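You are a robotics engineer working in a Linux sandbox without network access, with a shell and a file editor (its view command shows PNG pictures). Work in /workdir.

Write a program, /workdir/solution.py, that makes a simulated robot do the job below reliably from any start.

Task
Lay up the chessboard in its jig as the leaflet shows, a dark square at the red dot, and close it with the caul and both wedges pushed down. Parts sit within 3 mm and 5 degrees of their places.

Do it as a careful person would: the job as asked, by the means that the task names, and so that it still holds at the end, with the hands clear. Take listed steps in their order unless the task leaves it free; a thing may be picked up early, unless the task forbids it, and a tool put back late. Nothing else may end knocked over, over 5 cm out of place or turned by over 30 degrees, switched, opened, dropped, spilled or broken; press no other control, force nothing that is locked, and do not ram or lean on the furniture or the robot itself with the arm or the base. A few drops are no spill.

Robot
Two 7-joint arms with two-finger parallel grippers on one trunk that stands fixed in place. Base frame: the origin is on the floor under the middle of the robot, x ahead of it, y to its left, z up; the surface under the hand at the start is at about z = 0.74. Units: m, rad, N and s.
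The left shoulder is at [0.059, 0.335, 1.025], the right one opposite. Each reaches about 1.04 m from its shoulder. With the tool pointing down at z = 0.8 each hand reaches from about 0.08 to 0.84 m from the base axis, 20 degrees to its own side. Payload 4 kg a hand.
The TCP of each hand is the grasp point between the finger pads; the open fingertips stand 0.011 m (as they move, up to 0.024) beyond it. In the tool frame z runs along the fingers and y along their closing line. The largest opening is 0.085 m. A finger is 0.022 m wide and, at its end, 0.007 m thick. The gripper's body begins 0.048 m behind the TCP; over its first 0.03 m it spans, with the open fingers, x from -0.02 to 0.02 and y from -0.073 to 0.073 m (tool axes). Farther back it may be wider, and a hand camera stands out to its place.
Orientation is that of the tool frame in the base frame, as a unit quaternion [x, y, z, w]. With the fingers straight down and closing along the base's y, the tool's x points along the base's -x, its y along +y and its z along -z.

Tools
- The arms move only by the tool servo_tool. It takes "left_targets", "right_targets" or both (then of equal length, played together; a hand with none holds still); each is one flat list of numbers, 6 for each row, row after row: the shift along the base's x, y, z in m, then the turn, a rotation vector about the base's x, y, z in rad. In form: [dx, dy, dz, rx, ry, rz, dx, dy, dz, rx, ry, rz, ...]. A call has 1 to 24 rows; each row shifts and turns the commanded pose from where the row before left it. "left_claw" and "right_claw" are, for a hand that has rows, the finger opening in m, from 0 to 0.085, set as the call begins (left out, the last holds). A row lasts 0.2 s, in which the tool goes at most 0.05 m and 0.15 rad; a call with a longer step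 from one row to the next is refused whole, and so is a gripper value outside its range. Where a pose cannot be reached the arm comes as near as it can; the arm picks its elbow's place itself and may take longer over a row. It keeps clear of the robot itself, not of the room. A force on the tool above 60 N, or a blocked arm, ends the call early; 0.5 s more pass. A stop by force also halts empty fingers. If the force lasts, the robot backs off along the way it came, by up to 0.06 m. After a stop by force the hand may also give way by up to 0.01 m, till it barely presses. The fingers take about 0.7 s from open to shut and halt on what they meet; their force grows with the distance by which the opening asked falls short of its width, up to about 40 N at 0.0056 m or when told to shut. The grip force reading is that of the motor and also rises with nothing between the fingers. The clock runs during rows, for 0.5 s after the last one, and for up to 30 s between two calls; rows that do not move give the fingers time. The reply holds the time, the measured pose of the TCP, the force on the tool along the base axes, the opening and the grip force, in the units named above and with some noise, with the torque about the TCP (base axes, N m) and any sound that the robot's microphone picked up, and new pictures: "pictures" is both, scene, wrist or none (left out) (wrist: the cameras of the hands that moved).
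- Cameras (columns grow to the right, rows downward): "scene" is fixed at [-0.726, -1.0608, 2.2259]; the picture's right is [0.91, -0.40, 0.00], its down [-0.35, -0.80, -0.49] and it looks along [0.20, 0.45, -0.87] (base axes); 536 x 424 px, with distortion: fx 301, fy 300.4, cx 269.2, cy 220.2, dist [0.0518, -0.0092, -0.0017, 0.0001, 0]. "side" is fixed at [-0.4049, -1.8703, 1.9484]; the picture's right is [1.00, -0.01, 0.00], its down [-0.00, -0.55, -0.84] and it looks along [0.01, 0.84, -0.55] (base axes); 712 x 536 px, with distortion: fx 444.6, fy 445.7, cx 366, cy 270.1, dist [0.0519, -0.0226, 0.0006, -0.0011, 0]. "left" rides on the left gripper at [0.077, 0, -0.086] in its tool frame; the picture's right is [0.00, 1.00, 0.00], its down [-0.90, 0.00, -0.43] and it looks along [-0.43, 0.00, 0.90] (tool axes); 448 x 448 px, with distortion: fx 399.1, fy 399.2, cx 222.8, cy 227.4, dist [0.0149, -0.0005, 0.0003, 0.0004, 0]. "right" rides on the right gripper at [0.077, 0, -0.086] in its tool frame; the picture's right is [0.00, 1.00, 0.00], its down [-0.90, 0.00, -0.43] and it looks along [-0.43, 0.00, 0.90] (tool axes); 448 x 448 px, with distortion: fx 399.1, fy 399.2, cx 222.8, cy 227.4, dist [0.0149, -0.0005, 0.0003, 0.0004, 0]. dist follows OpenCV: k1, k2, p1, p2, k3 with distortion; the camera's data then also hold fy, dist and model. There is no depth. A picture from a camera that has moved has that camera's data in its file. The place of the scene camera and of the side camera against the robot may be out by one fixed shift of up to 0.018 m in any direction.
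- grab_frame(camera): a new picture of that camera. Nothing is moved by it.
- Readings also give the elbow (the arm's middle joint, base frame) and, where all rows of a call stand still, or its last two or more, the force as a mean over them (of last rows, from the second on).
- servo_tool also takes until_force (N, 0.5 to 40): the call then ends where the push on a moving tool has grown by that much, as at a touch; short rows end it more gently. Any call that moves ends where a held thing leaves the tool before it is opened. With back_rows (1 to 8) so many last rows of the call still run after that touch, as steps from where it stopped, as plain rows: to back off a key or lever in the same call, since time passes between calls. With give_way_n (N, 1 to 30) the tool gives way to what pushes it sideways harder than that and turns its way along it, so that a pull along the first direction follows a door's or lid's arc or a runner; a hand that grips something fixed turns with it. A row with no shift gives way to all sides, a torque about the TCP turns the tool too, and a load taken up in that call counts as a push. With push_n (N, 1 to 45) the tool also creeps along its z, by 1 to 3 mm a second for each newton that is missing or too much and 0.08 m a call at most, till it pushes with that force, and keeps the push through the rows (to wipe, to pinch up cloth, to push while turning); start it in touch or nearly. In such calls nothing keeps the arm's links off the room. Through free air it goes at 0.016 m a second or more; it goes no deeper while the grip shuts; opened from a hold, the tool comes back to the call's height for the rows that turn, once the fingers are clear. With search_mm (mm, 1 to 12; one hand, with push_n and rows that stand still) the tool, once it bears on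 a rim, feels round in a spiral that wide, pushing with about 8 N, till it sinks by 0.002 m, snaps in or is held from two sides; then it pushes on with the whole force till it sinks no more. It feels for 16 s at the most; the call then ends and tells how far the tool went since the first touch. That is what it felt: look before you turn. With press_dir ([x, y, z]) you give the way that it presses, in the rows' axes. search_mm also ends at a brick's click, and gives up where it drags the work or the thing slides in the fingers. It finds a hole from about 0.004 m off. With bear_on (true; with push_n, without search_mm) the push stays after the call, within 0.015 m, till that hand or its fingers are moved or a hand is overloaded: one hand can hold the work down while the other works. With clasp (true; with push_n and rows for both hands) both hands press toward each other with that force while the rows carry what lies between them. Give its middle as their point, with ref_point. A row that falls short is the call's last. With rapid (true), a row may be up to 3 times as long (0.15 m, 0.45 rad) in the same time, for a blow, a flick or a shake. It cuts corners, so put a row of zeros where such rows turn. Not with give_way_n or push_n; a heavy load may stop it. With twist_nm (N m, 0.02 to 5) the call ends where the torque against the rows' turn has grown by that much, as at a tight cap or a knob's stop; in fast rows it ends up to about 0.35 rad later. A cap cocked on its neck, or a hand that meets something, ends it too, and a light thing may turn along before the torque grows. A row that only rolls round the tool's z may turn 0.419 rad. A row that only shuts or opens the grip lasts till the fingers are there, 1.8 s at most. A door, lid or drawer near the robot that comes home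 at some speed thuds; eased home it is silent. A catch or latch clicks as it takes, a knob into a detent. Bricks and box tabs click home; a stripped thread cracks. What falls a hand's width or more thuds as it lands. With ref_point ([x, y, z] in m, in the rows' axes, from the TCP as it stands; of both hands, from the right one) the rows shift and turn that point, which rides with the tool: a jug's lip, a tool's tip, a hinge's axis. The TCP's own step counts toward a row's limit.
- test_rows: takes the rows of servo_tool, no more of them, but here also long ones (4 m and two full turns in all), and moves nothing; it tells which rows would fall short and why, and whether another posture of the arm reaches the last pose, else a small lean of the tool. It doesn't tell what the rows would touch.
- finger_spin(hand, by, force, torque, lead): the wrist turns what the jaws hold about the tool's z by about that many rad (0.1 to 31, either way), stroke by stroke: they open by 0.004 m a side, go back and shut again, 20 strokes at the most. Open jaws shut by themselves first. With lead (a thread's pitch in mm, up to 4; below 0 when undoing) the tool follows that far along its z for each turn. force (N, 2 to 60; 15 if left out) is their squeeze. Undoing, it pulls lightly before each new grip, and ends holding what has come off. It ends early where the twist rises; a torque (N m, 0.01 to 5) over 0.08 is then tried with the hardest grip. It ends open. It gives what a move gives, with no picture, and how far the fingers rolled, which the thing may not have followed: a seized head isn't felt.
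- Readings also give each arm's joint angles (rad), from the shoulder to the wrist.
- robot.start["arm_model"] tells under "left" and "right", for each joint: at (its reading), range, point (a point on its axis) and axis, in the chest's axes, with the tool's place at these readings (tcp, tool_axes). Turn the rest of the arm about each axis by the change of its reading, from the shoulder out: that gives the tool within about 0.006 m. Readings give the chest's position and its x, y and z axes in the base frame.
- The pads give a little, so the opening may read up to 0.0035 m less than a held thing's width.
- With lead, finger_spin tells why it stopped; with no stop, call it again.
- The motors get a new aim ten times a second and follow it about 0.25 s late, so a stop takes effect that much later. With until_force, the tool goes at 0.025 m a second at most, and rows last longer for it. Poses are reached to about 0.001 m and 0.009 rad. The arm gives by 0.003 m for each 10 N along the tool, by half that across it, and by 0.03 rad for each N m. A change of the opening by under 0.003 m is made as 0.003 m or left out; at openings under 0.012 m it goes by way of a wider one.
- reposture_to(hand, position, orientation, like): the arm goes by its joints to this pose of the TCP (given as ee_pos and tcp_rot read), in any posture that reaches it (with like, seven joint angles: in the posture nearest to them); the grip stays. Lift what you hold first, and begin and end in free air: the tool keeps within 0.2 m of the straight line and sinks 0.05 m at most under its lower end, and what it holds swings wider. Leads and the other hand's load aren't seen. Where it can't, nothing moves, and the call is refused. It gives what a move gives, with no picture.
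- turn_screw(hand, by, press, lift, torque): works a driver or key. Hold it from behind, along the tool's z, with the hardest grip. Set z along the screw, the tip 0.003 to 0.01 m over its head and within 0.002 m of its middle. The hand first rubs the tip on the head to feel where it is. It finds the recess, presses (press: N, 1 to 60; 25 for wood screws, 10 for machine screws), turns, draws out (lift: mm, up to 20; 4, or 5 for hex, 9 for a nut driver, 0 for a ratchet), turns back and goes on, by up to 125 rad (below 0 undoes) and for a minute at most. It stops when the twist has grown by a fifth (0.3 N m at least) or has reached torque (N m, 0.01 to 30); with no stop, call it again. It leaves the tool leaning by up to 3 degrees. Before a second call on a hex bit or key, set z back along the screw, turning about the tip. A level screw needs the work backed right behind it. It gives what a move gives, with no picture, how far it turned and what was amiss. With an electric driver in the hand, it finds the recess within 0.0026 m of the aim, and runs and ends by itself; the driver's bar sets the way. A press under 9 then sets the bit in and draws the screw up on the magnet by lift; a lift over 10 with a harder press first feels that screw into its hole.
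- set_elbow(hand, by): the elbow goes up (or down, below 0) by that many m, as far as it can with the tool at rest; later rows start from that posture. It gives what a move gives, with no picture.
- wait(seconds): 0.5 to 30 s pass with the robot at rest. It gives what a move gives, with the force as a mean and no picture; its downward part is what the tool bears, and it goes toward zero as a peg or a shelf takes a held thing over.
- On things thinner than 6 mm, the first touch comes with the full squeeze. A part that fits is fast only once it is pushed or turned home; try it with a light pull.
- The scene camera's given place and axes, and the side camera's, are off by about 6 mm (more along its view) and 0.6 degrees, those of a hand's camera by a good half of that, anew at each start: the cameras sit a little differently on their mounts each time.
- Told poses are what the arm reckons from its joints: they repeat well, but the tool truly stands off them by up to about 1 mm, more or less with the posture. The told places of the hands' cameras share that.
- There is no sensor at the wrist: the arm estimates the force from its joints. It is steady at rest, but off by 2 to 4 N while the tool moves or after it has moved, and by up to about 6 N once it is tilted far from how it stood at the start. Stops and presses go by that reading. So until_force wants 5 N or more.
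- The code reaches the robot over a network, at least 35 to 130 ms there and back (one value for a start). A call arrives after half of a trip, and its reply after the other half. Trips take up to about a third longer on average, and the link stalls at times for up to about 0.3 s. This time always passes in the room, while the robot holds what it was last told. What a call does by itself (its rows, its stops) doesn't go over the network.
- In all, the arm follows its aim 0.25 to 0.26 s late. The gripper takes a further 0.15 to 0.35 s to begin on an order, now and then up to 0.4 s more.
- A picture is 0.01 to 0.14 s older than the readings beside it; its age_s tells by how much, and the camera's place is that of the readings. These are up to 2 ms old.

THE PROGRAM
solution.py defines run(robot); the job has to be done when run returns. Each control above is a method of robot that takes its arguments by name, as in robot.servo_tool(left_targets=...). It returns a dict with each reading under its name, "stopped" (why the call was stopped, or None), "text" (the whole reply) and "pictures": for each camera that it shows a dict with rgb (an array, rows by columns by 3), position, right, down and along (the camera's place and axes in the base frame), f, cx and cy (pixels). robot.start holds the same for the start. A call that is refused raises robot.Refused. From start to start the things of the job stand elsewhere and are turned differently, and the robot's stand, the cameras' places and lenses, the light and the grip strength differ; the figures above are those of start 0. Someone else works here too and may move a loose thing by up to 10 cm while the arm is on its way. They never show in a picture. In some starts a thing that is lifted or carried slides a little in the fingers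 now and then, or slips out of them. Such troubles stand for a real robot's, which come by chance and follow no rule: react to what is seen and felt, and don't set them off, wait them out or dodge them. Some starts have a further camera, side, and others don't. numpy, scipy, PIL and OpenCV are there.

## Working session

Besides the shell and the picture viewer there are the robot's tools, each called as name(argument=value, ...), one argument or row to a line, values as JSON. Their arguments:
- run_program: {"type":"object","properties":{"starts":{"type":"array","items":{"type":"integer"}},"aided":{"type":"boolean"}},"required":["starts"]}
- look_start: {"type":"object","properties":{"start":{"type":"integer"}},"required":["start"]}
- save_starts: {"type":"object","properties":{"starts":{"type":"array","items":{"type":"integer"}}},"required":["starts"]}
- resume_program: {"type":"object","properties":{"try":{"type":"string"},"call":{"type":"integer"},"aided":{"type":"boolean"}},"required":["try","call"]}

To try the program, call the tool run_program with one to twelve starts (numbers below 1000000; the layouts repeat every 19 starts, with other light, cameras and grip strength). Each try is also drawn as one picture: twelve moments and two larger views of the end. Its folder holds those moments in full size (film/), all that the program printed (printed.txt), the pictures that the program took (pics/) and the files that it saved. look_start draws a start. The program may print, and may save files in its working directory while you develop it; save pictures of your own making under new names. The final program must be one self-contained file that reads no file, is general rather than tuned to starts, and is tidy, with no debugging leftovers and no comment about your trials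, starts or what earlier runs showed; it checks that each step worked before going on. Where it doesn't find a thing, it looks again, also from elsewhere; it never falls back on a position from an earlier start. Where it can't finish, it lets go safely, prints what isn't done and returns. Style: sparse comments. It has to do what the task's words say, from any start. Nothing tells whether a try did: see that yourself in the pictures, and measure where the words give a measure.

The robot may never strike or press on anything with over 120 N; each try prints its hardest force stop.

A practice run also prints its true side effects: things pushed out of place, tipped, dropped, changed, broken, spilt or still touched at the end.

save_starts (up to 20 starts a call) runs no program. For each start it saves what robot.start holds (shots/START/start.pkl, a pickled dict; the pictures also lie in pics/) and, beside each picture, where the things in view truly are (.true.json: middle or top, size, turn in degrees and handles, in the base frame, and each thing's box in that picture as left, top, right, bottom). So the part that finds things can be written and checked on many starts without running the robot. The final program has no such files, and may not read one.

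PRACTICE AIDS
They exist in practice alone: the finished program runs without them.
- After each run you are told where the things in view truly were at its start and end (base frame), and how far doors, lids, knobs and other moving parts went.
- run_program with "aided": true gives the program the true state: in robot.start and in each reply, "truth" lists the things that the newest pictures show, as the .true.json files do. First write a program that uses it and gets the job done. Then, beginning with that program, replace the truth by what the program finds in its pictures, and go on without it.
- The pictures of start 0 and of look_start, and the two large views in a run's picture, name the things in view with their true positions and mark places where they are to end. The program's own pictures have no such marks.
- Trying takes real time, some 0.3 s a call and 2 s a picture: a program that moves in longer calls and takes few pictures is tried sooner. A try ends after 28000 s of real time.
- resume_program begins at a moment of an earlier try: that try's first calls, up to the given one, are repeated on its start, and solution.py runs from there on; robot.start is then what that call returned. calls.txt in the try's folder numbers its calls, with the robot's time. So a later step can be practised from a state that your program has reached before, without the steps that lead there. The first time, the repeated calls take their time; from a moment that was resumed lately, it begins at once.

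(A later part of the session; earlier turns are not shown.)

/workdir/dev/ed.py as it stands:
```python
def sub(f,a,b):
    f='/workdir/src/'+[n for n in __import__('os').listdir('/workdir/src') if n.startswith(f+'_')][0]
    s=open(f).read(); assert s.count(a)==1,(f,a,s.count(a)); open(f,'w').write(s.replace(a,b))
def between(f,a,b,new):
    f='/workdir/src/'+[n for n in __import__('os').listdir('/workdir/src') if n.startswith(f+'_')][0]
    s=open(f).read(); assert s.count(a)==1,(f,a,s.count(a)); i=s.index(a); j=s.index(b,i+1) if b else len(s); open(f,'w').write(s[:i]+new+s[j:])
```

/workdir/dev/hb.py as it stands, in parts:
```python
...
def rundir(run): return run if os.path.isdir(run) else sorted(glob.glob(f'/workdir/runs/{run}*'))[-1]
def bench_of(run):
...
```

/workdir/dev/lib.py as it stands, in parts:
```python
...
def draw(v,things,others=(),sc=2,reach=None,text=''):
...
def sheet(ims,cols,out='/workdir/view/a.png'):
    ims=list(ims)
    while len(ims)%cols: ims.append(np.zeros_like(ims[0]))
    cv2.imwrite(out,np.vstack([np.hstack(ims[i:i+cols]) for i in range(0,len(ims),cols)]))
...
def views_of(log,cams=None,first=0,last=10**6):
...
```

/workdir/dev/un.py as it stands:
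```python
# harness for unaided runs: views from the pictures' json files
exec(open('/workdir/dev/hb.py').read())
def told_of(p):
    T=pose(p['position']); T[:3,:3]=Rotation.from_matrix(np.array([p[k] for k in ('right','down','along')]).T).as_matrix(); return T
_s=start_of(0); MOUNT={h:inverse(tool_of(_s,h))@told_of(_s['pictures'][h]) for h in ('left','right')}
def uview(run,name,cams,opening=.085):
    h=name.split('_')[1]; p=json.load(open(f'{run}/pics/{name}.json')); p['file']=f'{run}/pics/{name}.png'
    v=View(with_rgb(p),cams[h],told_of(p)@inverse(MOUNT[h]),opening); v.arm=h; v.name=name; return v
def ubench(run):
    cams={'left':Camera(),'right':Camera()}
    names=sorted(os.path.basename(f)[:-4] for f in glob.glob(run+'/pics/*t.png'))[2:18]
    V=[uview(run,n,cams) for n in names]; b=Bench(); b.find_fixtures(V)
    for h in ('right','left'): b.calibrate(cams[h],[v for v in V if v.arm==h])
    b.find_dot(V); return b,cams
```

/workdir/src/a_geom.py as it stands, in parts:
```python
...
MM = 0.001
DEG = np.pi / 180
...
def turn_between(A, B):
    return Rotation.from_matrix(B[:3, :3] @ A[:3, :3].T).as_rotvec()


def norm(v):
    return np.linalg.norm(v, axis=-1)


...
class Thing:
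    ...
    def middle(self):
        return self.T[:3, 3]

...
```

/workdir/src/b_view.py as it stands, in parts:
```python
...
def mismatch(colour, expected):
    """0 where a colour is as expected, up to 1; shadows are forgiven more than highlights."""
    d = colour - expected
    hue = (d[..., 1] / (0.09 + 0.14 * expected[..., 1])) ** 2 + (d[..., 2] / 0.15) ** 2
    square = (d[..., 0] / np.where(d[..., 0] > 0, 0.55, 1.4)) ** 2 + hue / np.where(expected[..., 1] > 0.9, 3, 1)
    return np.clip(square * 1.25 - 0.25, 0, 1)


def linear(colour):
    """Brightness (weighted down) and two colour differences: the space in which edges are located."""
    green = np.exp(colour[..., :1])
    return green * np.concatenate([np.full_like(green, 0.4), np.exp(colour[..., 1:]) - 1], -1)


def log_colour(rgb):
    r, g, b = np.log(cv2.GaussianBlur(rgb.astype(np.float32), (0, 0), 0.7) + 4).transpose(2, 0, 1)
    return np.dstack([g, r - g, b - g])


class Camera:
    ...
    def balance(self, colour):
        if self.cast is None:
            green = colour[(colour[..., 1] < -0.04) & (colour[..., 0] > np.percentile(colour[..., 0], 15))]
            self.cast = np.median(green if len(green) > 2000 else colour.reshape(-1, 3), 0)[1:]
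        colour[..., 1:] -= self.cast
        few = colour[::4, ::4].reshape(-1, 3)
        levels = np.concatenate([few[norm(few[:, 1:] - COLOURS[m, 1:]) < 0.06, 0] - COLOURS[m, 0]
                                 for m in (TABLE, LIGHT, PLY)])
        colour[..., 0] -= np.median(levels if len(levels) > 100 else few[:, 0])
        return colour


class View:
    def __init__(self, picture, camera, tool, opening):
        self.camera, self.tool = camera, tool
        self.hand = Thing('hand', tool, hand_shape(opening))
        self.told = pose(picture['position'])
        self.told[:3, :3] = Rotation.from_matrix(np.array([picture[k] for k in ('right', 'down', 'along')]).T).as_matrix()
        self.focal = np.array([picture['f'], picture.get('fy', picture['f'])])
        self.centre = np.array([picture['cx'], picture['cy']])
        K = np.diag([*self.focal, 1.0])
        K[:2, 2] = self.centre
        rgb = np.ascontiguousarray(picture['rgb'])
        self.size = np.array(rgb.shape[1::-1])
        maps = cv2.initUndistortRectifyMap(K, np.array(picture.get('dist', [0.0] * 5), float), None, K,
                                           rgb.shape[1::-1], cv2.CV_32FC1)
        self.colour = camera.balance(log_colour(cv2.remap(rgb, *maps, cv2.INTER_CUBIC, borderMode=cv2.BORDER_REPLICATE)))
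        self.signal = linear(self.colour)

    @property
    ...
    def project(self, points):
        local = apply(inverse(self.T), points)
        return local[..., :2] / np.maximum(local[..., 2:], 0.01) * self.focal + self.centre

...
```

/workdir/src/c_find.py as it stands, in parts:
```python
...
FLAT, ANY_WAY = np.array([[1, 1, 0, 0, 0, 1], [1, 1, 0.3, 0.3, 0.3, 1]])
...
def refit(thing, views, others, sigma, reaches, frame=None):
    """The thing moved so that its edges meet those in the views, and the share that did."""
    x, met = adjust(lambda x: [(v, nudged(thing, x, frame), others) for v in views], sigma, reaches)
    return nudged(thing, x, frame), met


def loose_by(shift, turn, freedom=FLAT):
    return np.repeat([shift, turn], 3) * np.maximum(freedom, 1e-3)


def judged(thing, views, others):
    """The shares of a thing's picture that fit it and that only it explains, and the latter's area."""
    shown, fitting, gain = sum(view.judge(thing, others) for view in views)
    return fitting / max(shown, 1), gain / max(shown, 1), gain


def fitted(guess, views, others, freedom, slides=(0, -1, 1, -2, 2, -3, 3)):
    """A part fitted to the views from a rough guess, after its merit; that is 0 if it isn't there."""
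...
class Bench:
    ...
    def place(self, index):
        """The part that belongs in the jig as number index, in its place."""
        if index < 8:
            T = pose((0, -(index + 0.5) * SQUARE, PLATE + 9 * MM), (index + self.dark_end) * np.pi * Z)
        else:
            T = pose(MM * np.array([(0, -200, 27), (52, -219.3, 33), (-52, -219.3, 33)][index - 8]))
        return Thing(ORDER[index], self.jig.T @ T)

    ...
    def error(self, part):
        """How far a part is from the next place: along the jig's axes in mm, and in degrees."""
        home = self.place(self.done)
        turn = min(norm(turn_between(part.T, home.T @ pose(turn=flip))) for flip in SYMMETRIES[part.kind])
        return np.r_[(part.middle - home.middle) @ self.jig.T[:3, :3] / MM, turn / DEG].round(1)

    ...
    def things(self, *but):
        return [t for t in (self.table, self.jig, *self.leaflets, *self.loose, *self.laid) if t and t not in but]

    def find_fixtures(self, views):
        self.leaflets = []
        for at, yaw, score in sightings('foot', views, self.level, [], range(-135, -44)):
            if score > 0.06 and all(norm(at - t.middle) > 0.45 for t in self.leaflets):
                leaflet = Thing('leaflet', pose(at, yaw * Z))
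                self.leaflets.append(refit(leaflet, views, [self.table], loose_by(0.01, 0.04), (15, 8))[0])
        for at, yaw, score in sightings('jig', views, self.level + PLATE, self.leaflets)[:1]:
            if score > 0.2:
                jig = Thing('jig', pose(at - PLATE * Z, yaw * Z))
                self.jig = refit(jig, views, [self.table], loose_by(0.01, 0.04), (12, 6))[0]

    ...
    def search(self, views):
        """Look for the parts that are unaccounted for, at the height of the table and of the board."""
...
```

```bash
cd /workdir && python - <<'E'
exec(open('dev/ed.py').read())
sub('b','''    """0 where a colour is as expected, up to 1; shadows are forgiven more than highlights."""
    d = colour - expected
''','''    """0 where a colour is as expected, up to 1; shadows are forgiven more than highlights, unknown hues wholly."""
    d = np.nan_to_num(colour - expected)
''')
sub('b','''            green = colour[(colour[..., 1] < -0.04) & (colour[..., 0] > np.percentile(colour[..., 0], 15))]
            self.cast = np.median(green if len(green) > 2000 else colour.reshape(-1, 3), 0)[1:]
''','''            lit = colour[colour[..., 0] >= np.percentile(colour[..., 0], 15)]
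            self.cast = np.median(lit[lit[:, 1] < np.percentile(lit[:, 1], 20) + 0.04], 0)[1:]
''')
sub('b','''        self.colour = camera.balance(log_colour(cv2.remap(rgb, *maps, cv2.INTER_CUBIC, borderMode=cv2.BORDER_REPLICATE)))
        self.signal = linear(self.colour)
''','''        rgb = cv2.remap(rgb, *maps, cv2.INTER_CUBIC, borderMode=cv2.BORDER_REPLICATE)
        self.colour = camera.balance(log_colour(rgb))
        self.signal = linear(self.colour)
        # The hue of pale things is unknown where the picture is overexposed.
        clipped = (cv2.blur(rgb, (3, 3)) > 246) & (self.colour[..., 1:2] < 0.5)
        self.colour[..., 1:][clipped[..., [0, 2]] | clipped[..., 1:2]] = np.nan
''')
E
grep -n "\.colour\|\.sample(" src/*.py | cut -c1-170
export OMP_NUM_THREADS=1 OPENBLAS_NUM_THREADS=1; time python dev/t24.py 025_start3,025_start9 "[(0,None,None),(135,None,None),(155,None,None),(0,0.0,None)]"
```

```text
src/b_view.py:67:        self.colour = camera.balance(log_colour(rgb))
src/b_view.py:68:        self.signal = linear(self.colour)
src/b_view.py:70:        clipped = (cv2.blur(rgb, (3, 3)) > 246) & (self.colour[..., 1:2] < 0.5)
src/b_view.py:71:        self.colour[..., 1:][clipped[..., [0, 2]] | clipped[..., 1:2]] = np.nan
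src/b_view.py:107:        return self.colour[row, column]
src/b_view.py:113:        colour, shown = self.colour[::2, ::2], (owner < 0) | np.isin(paint, (LIGHT, DARK, RED, CHERRY))
src/b_view.py:129:        seen = self.sample(pixels)
src/c_find.py:283:            if any(view.inside(p) and view.sample(p[None])[0, 1] > 0.75 for view, p in zip(views, pixels)):
025_start317713  j0.34 m0.97 L2  n11  | j0.34 m0.97 L2  n11  | j0.33 m0.88 L2  n11  | j0.34 m0.97 L2  n11 
025_start325664  j0.36 m0.97 L2  n11  | j0.36 m0.97 L2  n11  | j0.37 m0.96 L2  n11  | j0.36 m0.97 L2  n11 
025_start928899  j0.35 m0.93 L1  n11  | j0.35 m0.94 L1  n11  | j0.35 m0.93 L1  n11  | j0.35 m0.93 L1  n11 
025_start931252  j0.27 m0.95 L1  n11  | j0.28 m0.93 L1  n11  | j0.32 m0.83 L1  n11  | j0.27 m0.95 L1  n11 
025_start973820  j0.29 m0.98 L1  n11  | j0.29 m0.98 L1  n11  | j0.29 m0.94 L1  n11  | j0.29 m0.98 L1  n11 
real	4m3.393s
user	7m49.342s
sys	0m4.148s
```

```bash
cd /workdir && python - <<'E'
exec(open('dev/ed.py').read())
sub('c',"            if score > 0.2:\n","            if score > 0.12:\n")
E
ls runs/025_start973820/pics/*.png | sed 's/.*\///' | tail -22 | tr '\n' ' '; grep -n wait runs/025_start973820/calls.txt | tr '\n' ' '; echo; grep -h -A4 "poked" runs/02[14]*/said.txt | grep -B3 lies | grep -A3 "poked True" | grep lies | cut -d' ' -f3- | tr -d '[]' | awk '$3!=0 || 1 {print}' | awk '{printf "%s/%s/%s/%s  ", $1,$2,$3,$4}' | fold -w 200 | head -0; python - <<'E'
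import glob,re,numpy as np
V=[]
for f in sorted(glob.glob('/workdir/runs/019*/said.txt')+glob.glob('/workdir/runs/02[014]*/said.txt')):
    kind=None;prev=''
    for l in open(f):
        m=re.search(r'confirmed (\w+)',l)
        if m: kind=m[1]
        if ' lies ' in l and 'poked' in prev and kind=='wedge': V.append([float(x) for x in re.findall(r'-?\d+\.?\d*',l.split('lies')[1])]+[f[14:30],l.split()[0]])
        prev=l
A=np.abs(np.array([v[:4] for v in V])); print(len(V),np.percentile(A,[50,90,97,100],axis=0))
for v in sorted(V,key=lambda v:-v[3])[:8]: print(v)
E
```

```text
262_left.png 268_left.png 281_left.png 288_left.png 291_left.png 294_left.png 302_left.png 314_left.png 318_right.png 320_right.png 326_right.png 339_right.png 346_right.png 352_right.png 358_right.png 359_right.png 361_right.png 369_right.png 381_right.png 389_right.png 390_right.png 392_right.png 53:53 161.4 s wait 56:56 165.6 s wait 303:303 710.4 s wait 305:305 712.5 s wait 346:346 818.1 s wait 349:349 821.7 s wait 
74 [[0.5   0.7   0.    1.2  ]
 [1.47  1.17  0.89  2.97 ]
 [2.1   1.381 1.281 3.605]
 [2.2   1.4   1.5   4.6  ]]
[1.0, 0.2, 0.0, 4.6, '020_start16/said', '[340]']
[-2.1, 0.3, 0.4, 4.0, '021_start517/sai', '[320]']
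[-1.8, 0.3, 0.4, 3.7, '021_start517/sai', '[331]']
[0.8, 0.9, 0.0, 3.2, '020_start37/said', '[357]']
[0.8, 0.4, -0.1, 3.1, '020_start4/said.', '[402]']
[-0.5, 0.3, 0.0, 3.0, '019_start9/said.', '[625]']
[-2.1, 1.0, 1.4, 3.0, '020_start10/said', '[397]']
[1.5, 0.7, 1.1, 3.0, '021_start209/sai', '[346]']
```

```bash
cd /workdir && cat > dev/t25.py <<'E'
exec(open('/workdir/dev/un.py').read())
ims=[]
def case(b,v,label):
    part=b.place(b.done); others=b.things()
    res=[]
    for g,f in ((part,FLAT),(part,ANY_WAY)):
        m,p=fitted(g,[v],others,f); res.append(p); print(label,round(m),b.error(p),(turn_between(part.T,p.T)/DEG).round(1))
    p,met=refit(part,[v],others,loose_by(2*MM,.02),(6,3,2)); print(label,'review',b.error(p),round(met,2),round(judged(p,[v],others)[0],2))
    c=np.clip((v.project(part.middle)*3).astype(int),180,1344-180)
    for t in (res[0],part): ims.append(draw(v,[t],others,sc=3)[::-1,::-1][c[1]-180:c[1]+180,c[0]-180:c[0]+180])
run=rundir('025_start973820'); b,cams=ubench(run); b.done=9
for n in ('346_right','358_right'): case(b,uview(run,n,cams),n)
for r,i in (('021_start517',320),('020_start16',340)):
    b,cams,log=bench_of(r); V,_=views_of(log,cams,i,i); v=list(V.values())[0]
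    b.done=min((9,10),key=lambda k:norm(b.place(k).middle[:2]-v.tool[:2,3])); case(b,v,r)
sheet(ims,4)
E
python dev/t25.py
```

```text
346_right 2524 [ 0.6 -0.9 -0.   0.2] [ 0.   0.  -0.2]
346_right 2972 [-0.4  0.2  0.5  3.8] [ 3.   2.3 -0.2]
346_right review [ 0.5 -0.9 -0.   0.1] 0.69 0.93
358_right 2508 [ 0.7 -0.7 -0.   0.3] [ 0.   0.  -0.3]
358_right 2893 [-0.2  0.5  0.4  4. ] [ 3.4  2.2 -0. ]
358_right review [ 0.7 -0.1 -0.   0. ] 0.75 0.9
021_start517 2952 [-0.6  0.2  0.   1.1] [ 0.   0.  -1.1]
021_start517 3167 [-2.1  0.5  1.4  3. ] [ 1.   2.8 -0.4]
021_start517 review [-0.6  0.3  0.   0.2] 0.73 0.9
020_start16 2381 [ 0.6  1.6 -0.   1. ] [-0. -0.  1.]
020_start16 2471 [2.  1.8 0.7 3.5] [ 0.5 -3.4  0.7]
020_start16 review [ 0.6  1.6 -0.   0.6] 0.8 0.9
```

View /workdir/view/a.png

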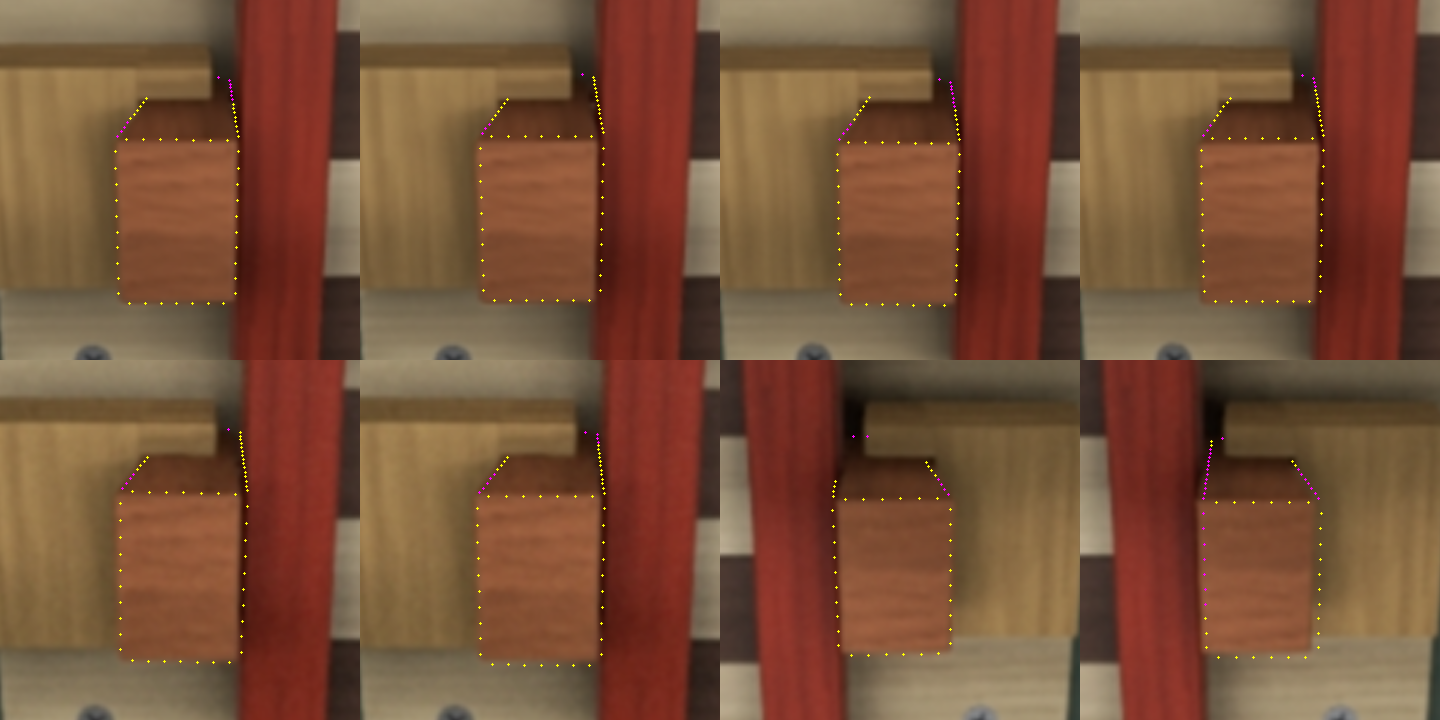

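```bash
cd /workdir && wc -l src/*.py && grep -n "at_home" src/*.py && cat dev/ed.py dev/build.py
```

```text
  208 src/a_geom.py
  201 src/b_view.py
  329 src/c_find.py
  201 src/d_arm.py
  240 src/e_plan.py
  394 src/f_job.py
 1573 total
src/c_find.py:141:    def at_home(self, part):
src/c_find.py:247:                if met + judged(seen, showing, others)[0] < 1.1 or not self.at_home(seen):
src/f_job.py:310:        if kind == 'wedge' or not bench.at_home(part):
src/f_job.py:312:        if not bench.at_home(part):
def sub(f,a,b):
    f='/workdir/src/'+[n for n in __import__('os').listdir('/workdir/src') if n.startswith(f+'_')][0]
    s=open(f).read(); assert s.count(a)==1,(f,a,s.count(a)); open(f,'w').write(s.replace(a,b))
def between(f,a,b,new):
    f='/workdir/src/'+[n for n in __import__('os').listdir('/workdir/src') if n.startswith(f+'_')][0]
    s=open(f).read(); assert s.count(a)==1,(f,a,s.count(a)); i=s.index(a); j=s.index(b,i+1) if b else len(s); open(f,'w').write(s[:i]+new+s[j:])
import sys, glob, re
# build.py final | dev [extra.py]
mode=sys.argv[1]
text='\n'.join(open(f).read() for f in sorted(glob.glob('/workdir/src/*.py')))
text=re.sub(r'\n{4,}','\n\n\n',text)
if mode=='final':
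    text=''.join(l for l in text.splitlines(True) if not l.strip().startswith('say('))
else:
    for f in sys.argv[2:]: text+='\n\n'+open(f).read()
    text+=open('/workdir/dev/tail.py').read()
open('/workdir/solution.py','w').write(text)
compile(text,'solution.py','exec'); print(len(text.splitlines()),'lines')
```

```bash
cd /workdir && cat src/e_plan.py src/f_job.py
```

```text
# ---------------------------------------------------------------- planning

OPEN = 0.085
EYE, GAZE = np.array([0.077, 0, -0.086]), np.array([-0.43, 0, 0.90])
LEANS = DEG * np.array(sorted(itertools.product((0, -12, 12, -24, 24, -36), (0, -12, 12, -24, 24)), key=norm))
PITCHES = np.array([0, 11, -11, 22, -22, 33, -33, 45, -45]) * DEG
HOVER = 0.075
RELEASE = 4 * MM

# How far toward the camera from a part's middle it may be gripped and how deep, in mm, the best first.
GRIPS = {'strip': ((0, 12, -12, 24, -24, 40, -40, 60, -60), (13, 9, 5.5)),
         'caul': ((25, 38, 52, 66), (10, 6.5)),
         'wedge': ((0, 2.5, -2.5, 7, -7, 13, -13), (14, 10, 7))}

# The tilt in degrees; in mm the low edge's height and distance from its wall, and the first and last shift to the fence.
ENTRIES = {'strip': (3.5, 5.7, 3, 0, 0), 'caul': (3.5, 5.7, 3, 0, 4), 'wedge': (12, 16.1, 2.5, -1.6, 0)}


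class Taking(collections.namedtuple('Taking', 'cost arm part T width opening')):
    @property
    def hover(self):
        return shifted(self.T, HOVER * Z)

    @property
    def held(self):
        return self.part.at(inverse(self.T) @ self.part.T)


Plan = collections.namedtuple('Plan', 'taking posture goal')


def set_down(bench):
    """The next part where the hand leaves it: a strip with a finger's room beside it, the caul midway in its gap."""
    part = bench.place(bench.done)
    short = {'strip': 17 * MM, 'caul': 2.5 * MM, 'wedge': 0}[part.kind]
    return part.at(shifted(part.T, -short * bench.jig.T[:3, 1]))


def entry(bench, part):
    """Poses of a part on its way into the jig: tilted above it, dipped in, against the wall, level, nearly down."""
    spot, jig = set_down(bench), bench.jig.T
    edge = shifted(jig, spot.middle - jig[:3, 3]) @ pose(-spot.shape.half * [1, 0, 1])
    T = min((spot.T @ pose(turn=flip) for flip in SYMMETRIES[part.kind]), key=lambda T: norm(turn_between(T, part.T)))
    tilt, dip, off, first, last = ENTRIES[part.kind]
    steps = [(off, first, dip + 20, tilt), (off, first, dip, tilt), (-1.5, first, dip, tilt),
             (-1.2, first, dip, 0), (-0.3, last, 3, 0)]
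    return [edge @ pose(MM * np.array(step[:3]), -step[3] * DEG * Y) @ inverse(edge) @ T for step in steps]


def overlook(T, kind):
    """Above a pose in the jig, where the camera sees both the held part and the walls it goes between."""
    toward_camera = unit(T[:3, 0] * [1, 1, 0])
    return shifted(T, 0.05 * Z + toward_camera * (-0.03 if kind == 'wedge' else 0.035))


def counter_grip(part, tool):
    """The pose and width with which a second hand grips a held part: by its far end and its other two faces."""
    along = part.T[:3, 0] * np.sign((part.middle - tool[:3, 3]) @ part.T[:3, 0])
    back = tool[:3, 1] * np.sign(tool[2, 1])
    back = unit(back - along * (back @ along))
    T = np.eye(4)
    T[:3, :3] = np.transpose([along, np.cross(along, back), -back])
    _, half_width, half_depth = np.abs(T[:3, :3].T @ part.T[:3, :3]) @ part.shape.half
    T[:3, 3] = part.middle + 0.05 * along + (half_depth - 12 * MM + finger_reach(2 * half_width)) * back
    return T, 2 * half_width


def bodies(T, opening, held=None):
    hand = Thing('hand', T, hand_shape(opening))
    return [hand, held.at(T @ held.T)] if held else [hand]


class Planner:
    def __init__(self, bench, arms):
        self.bench, self.arms = bench, arms

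    def clear(self, arm, movers, margin, *but):
        bench = self.bench
        other, = set(self.arms) - {arm}
        tall = bench.leaflets + (bodies(other.aim, other.opening, other.held) if other.held else bodies(other.park, OPEN))
        return clearance(movers, bench.things(*but, *bench.leaflets)) > margin and clearance(movers, tall) > 10 * MM

    def raised(self, T, height, opening, held):
        lowest = min(body.corners[..., 2].min() for body in bodies(T, opening, held))
        return shifted(T, max(0, self.bench.level + height - lowest) * Z)

    def route(self, arm, start, joints, goal, opening, held=None, but=()):
        """A clear path up, across and down, low with a load, and the joint angles at its end; or None."""
        for height in (0.035, 0.055, 0.08, 0.12, 0.2)[0 if held else 1:]:
            ends = [self.raised(T, height, opening, held) for T in (start, goal)]
            blocked = False
            for long_way in (False, True):
                across = sweep(*ends, long_way)
                after = arm.rehearse([start, *across, goal], joints)
                if after is not None:
                    if all(self.clear(arm, bodies(T, opening, held), 10 * MM, *but) for T in across):
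                        return [*across, goal], after
                    blocked = True
            if not blocked:
                return None

    def vantages(self, arm, point, distance, yaws):
        """Poses from which the camera faces a point, the most upright first."""
        for (pitch, roll), yaw in itertools.product(LEANS, yaws):
            T = hand_pose((0, 0, 0), yaw, pitch, roll)
            T = shifted(T, point - apply(T, EYE + distance * GAZE))
            if arm.reaches(T) and self.clear(arm, bodies(T, OPEN), 0.02):
                yield T

    def pointings(self, arm, tip):
        """Poses with the shut fingertips at a point and square to the jig, the most upright first."""
        square = heading(self.bench.jig.T[:3, 0])
        yaws = sorted((square, square + np.pi), key=lambda yaw: abs(wrap(yaw - hand_angles(arm.aim)[0])))
        for pitch, yaw in itertools.product(PITCHES[:5], yaws):
            T = hand_pose(tip, yaw, pitch) @ pose(-finger_reach(0) * Z)
            if arm.reaches(shifted(T, HOVER * Z)) and arm.reaches(shifted(T, -0.02 * Z)):
                yield T

    def departures(self, arm):
        """Where a route may begin: as the arm stands, or else in a fresh posture."""
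        yield None, arm.aim, arm.joints
        for joints in arm.postures(arm.park):
            yield joints, arm.park, joints

    def grasps(self, part):
        """Ways to take hold of a part, as (cost, tool pose, width)."""
        axes, half = part.T[:3, :3].T, part.shape.half
        up = np.abs(axes[:, 2]).argmax()
        for across in (k for k in range(3) if k != up and half[k] < 0.03):
            z = axes[up] * np.sign(axes[up, 2])
            frame = pose(part.middle)
            frame[:3, :3] = np.transpose([np.cross(axes[across], z), axes[across], z])
            tip = pose(-finger_reach(2 * half[across]) * Z)
            on_taper = part.kind == 'wedge' and across > 0
            offsets, depths = map(enumerate, GRIPS[part.kind])
            for flip, pitch, (i, offset), (j, depth) in itertools.product((0, np.pi), PITCHES, offsets, depths):
                T = frame @ pose(turn=flip * Z) @ hand_pose((-offset * MM, 0, half[up] - depth * MM), 0, pitch) @ tip
                yield abs(pitch) / (11 * DEG) + 0.5 * i + j * j + 6 * on_taper, T, 2 * half[across]

    def takings(self, parts):
        """Grasps that an arm reaches, with wide and narrow openings, the best first."""
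        options = []
        for part in parts:
            for (cost, T, width), arm in itertools.product(self.grasps(part), self.arms):
                if arm.reaches(T) and arm.reaches(shifted(T, HOVER * Z)):
                    turn = abs(wrap(heading(T[:3, 1]) - heading(arm.aim[:3, 1])))
                    cost += norm(T[:3, 3] - arm.aim[:3, 3]) + 0.2 * turn + 2 * (arm.side * part.middle[1] < -0.05)
                    options += [Taking(cost + 1.5 * k, arm, part, T, width, width + 2 * spare)
                                for k, spare in enumerate((7 * MM, 4.5 * MM, 2.5 * MM))]
        return sorted(options, key=lambda option: option.cost)

    def roomy(self, taking, *but):
        return self.clear(taking.arm, bodies(taking.T, taking.opening), 1.5 * MM, *but)

    def plan(self, takings, targets):
        """The first taking with a way to it and on to one of the poses that targets(taking) gives for the tool."""
        for attempt in range(3):
            budget = 25
            for taking in takings:
                arm, part = taking.arm, taking.part
                goals = list(itertools.islice(targets(taking), 3))
                if not goals or not self.roomy(taking, part):
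                    continue
                budget -= 1
                departure = next(itertools.islice(self.departures(arm), attempt, None), None)
                if budget < 0 or not departure:
                    break
                way = self.route(arm, *departure[1:], taking.hover, taking.opening)
                joints = way and arm.rehearse([taking.hover, taking.T], way[1])
                for goal in goals if way and joints is not None else []:
                    if self.route(arm, taking.T, joints, goal, taking.width, taking.held, [part]):
                        return Plan(taking, departure[0], goal)

    def fits(self, arm, T, width, *but):
        """Whether the hand can stand at a pose and open there."""
        return T[2, 2] < -0.55 and arm.reaches(T) and self.clear(arm, bodies(T, width + RELEASE), 0.5 * MM, *but)

    def laying(self, parts):
        """A plan that takes one of the parts straight to the next place in the jig."""
        spot = set_down(self.bench)

        def targets(taking):
            for flip in SYMMETRIES[spot.kind] if spot.kind != 'wedge' or taking.width > 0.025 else []:
                T = spot.T @ pose(turn=flip) @ inverse(taking.held.T)
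                if taking.arm.reaches(overlook(T, spot.kind)) and self.fits(taking.arm, T, taking.width, taking.part):
                    yield overlook(T, spot.kind)

        return self.plan(self.takings(filter(upright, parts)), targets)

    def spots(self, arm, held, width, places, rests, *but):
        """Tool poses above those of the places where a held part can be set down in one of the rests."""
        for rest, flip in itertools.product(rests, SYMMETRIES[held.kind]):
            T = rest @ pose(turn=flip) @ inverse(held.T)
            lowest = bodies(T, width + RELEASE)[0].corners[..., 2].min()
            for place in places if T[2, 2] < -0.55 and lowest > MM else []:
                above = shifted(place @ T, 0.04 * Z)
                if arm.reaches(above) and self.fits(arm, place @ T, width, *but):
                    yield above

    def staging(self, parts, rests):
        """A plan that takes one of the parts to a free place on the table and leaves it in one of the rests."""
        places = {arm: self.bench.free_places(parts[0].kind, arm.side) for arm in self.arms}
        return self.plan(self.takings(parts), lambda t: self.spots(t.arm, t.held, t.width, places[t.arm], rests, t.part))

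    def passing(self, parts):
        """A plan that holds out a long part, by one end and rolled aside, for the other hand to take."""
        def targets(taking):
            other, = set(self.arms) - {taking.arm}
            pitch = np.arcsin(taking.held.T[2, 0] * -np.sign(taking.held.T[0, 0]))
            for x, yaw in itertools.product((0.45, 0.52), (0, np.pi)) if taking.held.T[0, 3] < -0.03 else []:
                rolled = pose((x, 0, self.bench.level + 0.085), -taking.arm.side * np.pi / 4 * X)
                T = rolled @ hand_pose((0, 0, 0), yaw, pitch)
                if taking.arm.reaches(T) and other.reaches(counter_grip(taking.held.at(T @ taking.held.T), T)[0]):
                    yield T

        return self.plan(self.takings(parts), targets)

    def slides(self, part):
        """Level shifts of a part, past everything else, after which it can be gripped; the best first."""
        bench, options = self.bench, []
        for distance, angle in itertools.product((0.03, 0.07, 0.12), heading(part.T[:3, 0]) + np.arange(8) * np.pi / 4):
            shift = distance * np.array([np.cos(angle), np.sin(angle), 0])
            way = [part.at(shifted(part.T, share * shift + 2 * MM * Z)) for share in np.linspace(0, 1, 9)]
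            before, after = (min(clearance([some], bench.things(part)) for some in ends) for ends in (way[:1], way))
            if after > min(before, 0) - MM and (bench.perched(part) or bench.cluttered(way[-1]) <= bench.cluttered(part)):
                costs = (taking.cost for taking in self.takings(way[-1:])[:300] if self.roomy(taking, part))
                options += [(cost + 10 * distance, shift) for cost in itertools.islice(costs, 1)]
        return [shift for _, shift in sorted(options, key=lambda option: option[0])]

    def touches(self, arm, part, shift):
        """Poses with the edge of the shut fingertips on top of a part, from which the hand can make a shift."""
        yaws = hand_angles(arm.aim)[0] + np.array([0, 1, -1, 2, -2, 3, -3, 4]) * np.pi / 4
        top = part.middle + np.abs(part.T[2, :3]) @ (part.shape.half * (np.abs(part.T[2, :3]) > 0.7)) * Z
        for pitch, share, yaw in itertools.product(PITCHES, (0, 0.4, -0.4), yaws):
            at = top + share * part.shape.half[0] * part.T[:3, 0]
            T = hand_pose(at, yaw, pitch) @ pose(-finger_reach(0) * Z - np.sign(pitch) * 11 * MM * X)
            ends = [T, shifted(T, 0.04 * Z), shifted(T, shift)]
            if all(arm.reaches(end) and self.clear(arm, bodies(end, 0.0), 2 * MM, part) for end in ends):
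                yield T

# ---------------------------------------------------------------- the job

class Job:
    def __init__(self, robot):
        self.robot = robot
        self.arms = [Arm(robot, 'left'), Arm(robot, 'right')]
        self.bench = Bench()
        self.planner = Planner(self.bench, self.arms)
        self.ready = False
        self.record = self.failures = 0

    def reposture(self, arm, joints):
        """Take up a fresh posture at the parking place, going there by the joints from high up."""
        high = shifted(arm.aim, arm.park[:3, 3] + 0.1 * X - arm.aim[:3, 3])
        route = self.planner.route(arm, arm.aim, arm.joints, high, arm.opening)
        arm.follow(route[0] if route else [shifted(arm.aim, (high[2, 3] - arm.aim[2, 3]) * Z)])
        arm.reposture(arm.park, joints)
        say('reposture', arm.name, joints.round(1), arm.joints.round(1))

    def travel(self, arm, goals, opening=OPEN, **options):
        """Take the empty hand to the first of the poses that it has a way to; False if there's none."""
        def way(start, joints):
            return next(filter(None, (self.planner.route(arm, start, joints, goal, opening) for goal in goals)), None)

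        goals = list(itertools.islice(goals, 12))
        route = way(arm.aim, arm.joints)
        for fresh in arm.postures(arm.park):
            if not route and way(arm.park, fresh):
                self.reposture(arm, fresh)
                route = way(arm.aim, arm.joints)
        if route:
            arm.move(route[0], claw=opening, **options)
        return bool(route)

    def make_room(self, arm):
        for other in self.arms:
            if other is not arm and other.off(other.park, 0.02, 0.1):
                self.travel(other, [other.park])

    def survey(self):
< truncated lines 282-325 >
...elf.arms):
            for yaw in (180, 90, 0, -90):
                views += self.look_at(arm, bench.centre, 0.29, [yaw * DEG])
            met = bench.calibrate(arm.camera, [view for view in views if view.camera is arm.camera])
            say('calibrated', arm.name, round(met, 2), bench.jig.middle)
            if met < 0.7:
                raise Setback('the jig was not seen clearly')
        if not bench.find_dot(views):
            raise Setback('the red dot was not found')
        bench.search(views)
        bench.map_clutter(views)
        self.ready = True
        say('found', len(bench.loose), 'dark end', bench.dark_end)

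    def fetch(self, planning, plan):
        """Pick up the plan's part, planning anew from a close look, and carry it to the goal."""
        bench, kind = self.bench, plan.taking.part.kind
        for _ in range(3):
            arm = plan.taking.arm
            self.make_room(arm)
            if plan.posture is not None:
                self.reposture(arm, plan.posture)
            if not self.travel(arm, [plan.taking.hover], picture=True):
                raise Setback('no way to the %s was found' % kind)
            part = bench.confirm(plan.taking.part, [arm.view()])
            say('confirmed', kind, part and ((part.middle - plan.taking.part.middle) * 1000).round(1), 'by', arm.name, (hand_angles(arm.T) / DEG).round())
            plan = part and planning([part])
            if not plan:
                raise Setback('the %s is not as it was' % kind)
            if plan.taking.arm is arm and plan.posture is None and not arm.off(plan.taking.hover, 0.015, 0.2):
                break
        else:
            raise Setback('the hand did not settle over the %s' % kind)
        taking = plan.taking
        arm.move([taking.hover], claw=taking.opening)
        arm.move([shifted(taking.T, 0.025 * Z)], until_force=10, picture=True)
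        if not bench.stays(part, arm.view()):
            raise Setback('the %s has moved' % kind)
        arm.move([taking.T], until_force=10)
        arm.trim(taking.T)
        arm.grip(0)
        if abs(arm.opening - taking.width) > 3.5 * MM:
            raise Setback('the grip missed the %s' % kind)
        bench.loose.remove(part)
        arm.held = taking.held
        self.carry(arm, [plan.goal])
        return arm

    def carry(self, arm, goals):
        for goal in goals:
            route = self.planner.route(arm, arm.aim, arm.joints, goal, arm.opening, arm.held)
            if route:
                return arm.move(route[0], step=0.021, picture=True)
        raise Setback('no way to carry the %s was found' % arm.held.kind)

    def insert(self, arm):
        """Put the held part between its walls: one end first, against its wall, then the other."""
        bench, above = self.bench, arm.aim
        for _ in range(3):
            view = arm.view()
            held = bench.in_hand(arm.held, view)
            if not held:
                raise Setback('the %s is not seen in the hand' % arm.held.kind)
            arm.held = held
            bench.sight_jig(view, arm.load)
            tilted, dipped, against, level, down = [T @ inverse(held.T) for T in entry(bench, arm.load)]
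            if not self.planner.clear(arm, bodies(down, arm.opening), -MM):
                raise Setback('the %s has slid in the hand' % held.kind)
            arm.move([tilted])
            arm.trim(tilted)
            if not arm.feel([dipped], 8):
                arm.feel([against], 8, step=MM)
                say('against', ((arm.T - against)[:3, 3] * 1000).round(1), np.round(arm.reply[arm.name + '_contact_force'], 1))
                arm.move([shifted(level, (arm.aim - against)[:3, 3])], turn=0.03)
                if not arm.feel([down], 12, step=2 * MM):
                    arm.feel([shifted(down, -8 * MM * Z)], 7, step=2 * MM)
                say('down', ((arm.T - down)[:3, 3] * 1000).round(1), np.round(arm.reply[arm.name + '_contact_force'], 1))
                if (arm.T - down)[2, 3] < (5 * MM if held.kind == 'wedge' else 0):
                    return
            say('NOT IN')
            arm.move([shifted(arm.aim, 0.035 * Z), above], picture=True)
        raise Setback('the %s does not go in' % held.kind)

    def lower(self, arm):
        """Lower the held part until it bears on what is below; returns it as it will lie there."""
        arm.feel([shifted(arm.aim, (self.bench.level - 8 * MM - arm.load.corners[..., 2].min()) * Z)], 7)
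        return let_down(arm.load, self.bench.things())

    def let_go(self, arm, part):
        arm.held = None
        self.bench.loose.append(part)
        arm.grip(arm.opening + RELEASE)
        return self.check(arm, part)

    def check(self, arm, part):
        """Lift the hand off a part; returns the part as it is then seen."""
        arm.move([shifted(arm.aim, 0.03 * Z)], step=0.01)
        arm.move([shifted(arm.aim, (HOVER - 0.03) * Z)], claw=OPEN, picture=True)
        seen = self.bench.confirm(part, [arm.view()])
        if not seen:
            raise Setback('the %s is not where it was left' % part.kind)
        say('lies', self.bench.error(seen))
        return seen

    def poke(self, tip, push, force):
        """Bring shut fingertips down to a point and push on; returns the arm and whether it met the force."""
        for arm in sorted(self.arms, key=lambda arm: norm(arm.aim[:3, 3] - tip)):
            self.make_room(arm)
            if self.travel(arm, self.planner.pointings(arm, tip + 0.03 * Z), 0.0):
                arm.move([shifted(arm.aim, -0.03 * Z)], until_force=10)
                met = arm.feel([shifted(arm.aim, push)], force, step=2 * MM)
                say('poked', met, ((apply(arm.T, finger_reach(0) * Z) - tip) * 1000).round(1), np.round(arm.reply[arm.name + '_contact_force'], 1))
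                arm.move([shifted(arm.T, -8 * MM * unit(push))], step=2 * MM)
                return arm, met
        raise Setback('the jig is out of reach')

    def drive_home(self, part):
        """Push a strip toward the fence, or a wedge down; returns the part as it is then seen."""
        home, way = self.bench.place(self.bench.done), self.bench.jig.T[:3, 1]
        half, gap = home.shape.half, (home.middle - part.middle) @ way
        if part.kind == 'wedge':
            arm, met = self.poke(part.middle + (half[2] + 6 * MM) * Z, -0.03 * Z, 25)
            if not met:
                raise Setback('the wedge was not felt')
        else:
            behind = home.middle - (half[2] - 7 * MM) * Z - (gap + half[1] + 0.02) * way
            arm, _ = self.poke(behind, (gap + 0.014) * way, 8)
        part.T = home.T
        return self.check(arm, part)

    def set_aside(self, arm):
        """Carry what a hand holds to a free place on the table."""
        kind = arm.held.kind
        spots = self.planner.spots(arm, arm.held, arm.opening, self.bench.free_places(kind, arm.side), list(resting(kind)))
        self.carry(arm, itertools.islice(spots, 24))

    def hand_over(self, giver):
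        """Pass the held part to the other hand, which takes it by its other two faces; returns that arm."""
        taker, = set(self.arms) - {giver}
        giver.held = self.bench.in_hand(giver.held, giver.view()) or giver.held
        part = giver.load
        T, width = counter_grip(part, giver.T)
        if not self.travel(taker, [T @ pose(-0.06 * Z)], width + 0.024):
            raise Setback('the hands cannot meet')
        taker.move([T], until_force=10)
        taker.grip(0)
        if abs(taker.opening - width) > 3.5 * MM:
            raise Setback('the grip missed the %s' % part.kind)
        taker.held, giver.held = part.at(inverse(taker.T) @ part.T), None
        giver.grip(giver.opening + 0.024)
        giver.move([giver.aim @ pose(-0.06 * Z)])
        self.travel(giver, [giver.park])
        return taker

    def drag(self, part):
        """Press on a part that can't be gripped where it lies, and slide it to where it can."""
        arms = sorted(self.arms, key=lambda arm: norm(arm.shoulder - part.middle))
        for shift, arm in itertools.product(self.planner.slides(part)[:4], arms):
            self.make_room(arm)
            if self.travel(arm, (shifted(T, 0.04 * Z) for T in self.planner.touches(arm, part, shift)), 0.0, picture=True):
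                say('DRAG', part.kind, part.middle, shift, arm.name, hand_angles(arm.aim) / DEG)
                if not self.bench.stays(part, arm.view()) or not arm.feel([shifted(arm.aim, -0.051 * Z)], 6):
                    raise Setback('the %s has moved' % part.kind)
                pressing = shifted(arm.aim, -3.5 * MM * Z)
                arm.follow([pressing, shifted(pressing, shift)], step=5 * MM)
                part.T = shifted(part.T, shift)
                return self.check(arm, part)
        raise Setback('no way to take the %s was found' % part.kind)

    def restage(self, part):
        """Put a part where and how it can be taken to the jig, or else a step nearer to that."""
        rests = list(resting(part.kind))
        plannings = [functools.partial(self.planner.staging, rests=some) for some in (rests[:1], rests[1:3], rests[3:])]
        if part.kind != 'wedge' and not upright(part):
            plannings[0] = self.planner.passing
        for planning in plannings:
            plan = planning([part])
            if plan:
                say('STAGING', part.kind, part.middle, plannings.index(planning), upright(part), plan.goal[:3, 3])
                arm = self.fetch(planning, plan)
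                if planning == self.planner.passing:
                    arm = self.hand_over(arm)
                    self.set_aside(arm)
                return self.let_go(arm, self.lower(arm))
        return self.drag(part)

    def study(self, part):
        """Look closely, from three sides, at a part that lies in an unusual way."""
        arm = min(self.arms, key=lambda arm: norm(arm.shoulder - part.middle))
        yaws = hand_angles(arm.aim)[0] + np.array([0, 2, -2])
        part = self.bench.confirm(part, [view for yaw in yaws for view in self.look_at(arm, part.middle, 0.22, [yaw])])
        say('studied', part and (part.kind, part.middle, part.T[2, :3]))
        if not part:
            raise Setback('a part is not where it seemed to be')
        return part

    def lay(self, parts):
        """Lay one of the parts in the jig and return it, or else clear the way for that."""
        bench, kind = self.bench, parts[0].kind
        odd = sorted(filter(bench.perched, bench.loose), key=lambda part: -part.middle[2])
        plan = not odd and self.planner.laying(parts)
        if not plan:
            part = (odd or parts)[self.failures // 4 % len(odd or parts)]
            if odd or not upright(part):
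                part = self.study(part)
                plan = part.kind == kind and len(odd) < 2 and self.planner.laying([part])
            if not plan:
                self.restage(part)
                return None
        arm = self.fetch(self.planner.laying, plan)
        self.insert(arm)
        part = self.let_go(arm, set_down(bench))
        if not bench.entered(part):
            raise Setback('the %s did not go in' % kind)
        return part

    def advance(self):
        """Take the next step toward having one more part in its place."""
        bench, kind = self.bench, ORDER[self.bench.done]
        parts = [part for part in bench.loose if part.kind == kind]
        if not parts:
            raise Setback('no %s was found' % kind)
        part = max(filter(bench.entered, parts), key=lambda part: bench.error(part)[1], default=None) or self.lay(parts)
        if not part:
            return
        if kind == 'wedge' or not bench.at_home(part):
            part = self.drive_home(part)
        if not bench.at_home(part):
            raise Setback('the %s is not in its place' % kind)
        bench.loose.remove(part)
        bench.done += 1

    def free(self, arm):
        """Set down what a hand holds and draw the hand up."""
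        arm.halt()
        if arm.held and arm.opening > 8 * MM:
            try:
                arm.move([self.planner.raised(arm.aim, 0.055, arm.opening, arm.held)], picture=True)
                arm.held = self.bench.in_hand(arm.held, arm.view()) or arm.held
                self.set_aside(arm)
            except Setback:
                arm.halt()
        if arm.held and arm.opening > 8 * MM:
            self.bench.loose.append(self.lower(arm))
        arm.held = None
        if 8 * MM < arm.opening < OPEN - RELEASE:
            arm.grip(arm.opening + RELEASE)
        arm.follow([self.planner.raised(arm.aim, 0.075, arm.opening, None)], step=0.02)

    def recover(self):
        """Free the hands and look until every part is accounted for; after repeated failures, begin afresh."""
        bench = self.bench
        for arm in sorted(self.arms, key=lambda arm: bool(arm.held)):
            self.free(arm)
        if not self.ready:
            return
        looks = [self.glance, self.inspect, self.survey, self.look_around]
        if self.failures % 3 == 0:
            for arm in self.arms:
                self.reposture(arm, next(arm.postures(arm.park)))
            views = self.survey() + self.inspect()
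            bench.loose = []
            bench.search(views)
            if bench.complete:
                return bench.review(views)
            looks = [self.look_around]
        for look in looks:
            bench.take_stock(look())
            if bench.complete:
                break
        say('stock', bench.done, [(p.kind[0], (p.middle * 1000).round().astype(int).tolist()) for p in bench.loose])

    def work(self):
        """Go on from whatever state the bench is in until the board is laid up and closed."""
        bench = self.bench
        if self.failures:
            self.recover()
        if not self.ready:
            self.prepare()
        for _ in range(40):
            if bench.done == len(ORDER):
                bench.review(self.inspect())
            if bench.done == len(ORDER):
                return
            self.advance()
            if bench.done > self.record:
                self.record, self.failures = bench.done, 0
        raise Setback('the parts do not stay in their places')

    def run(self):
        troubles, trouble = (Setback, self.robot.Refused), None
        while self.failures < 11:
            try:
                self.work()
                break
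            except troubles as error:
                say('SETBACK', error)
                print('Setback with %d of %d parts laid: %s.' % (self.bench.done, len(ORDER), error))
                trouble = error
                self.failures += 1
        for arm in self.arms:
            with contextlib.suppress(*troubles):
                self.free(arm)
                self.travel(arm, [arm.park])
        if self.bench.done < len(ORDER):
            print('Not done: %s; still to lay: %s.' % (trouble, ', '.join(ORDER[self.bench.done:])))


def run(robot):
    Job(robot).run()
```

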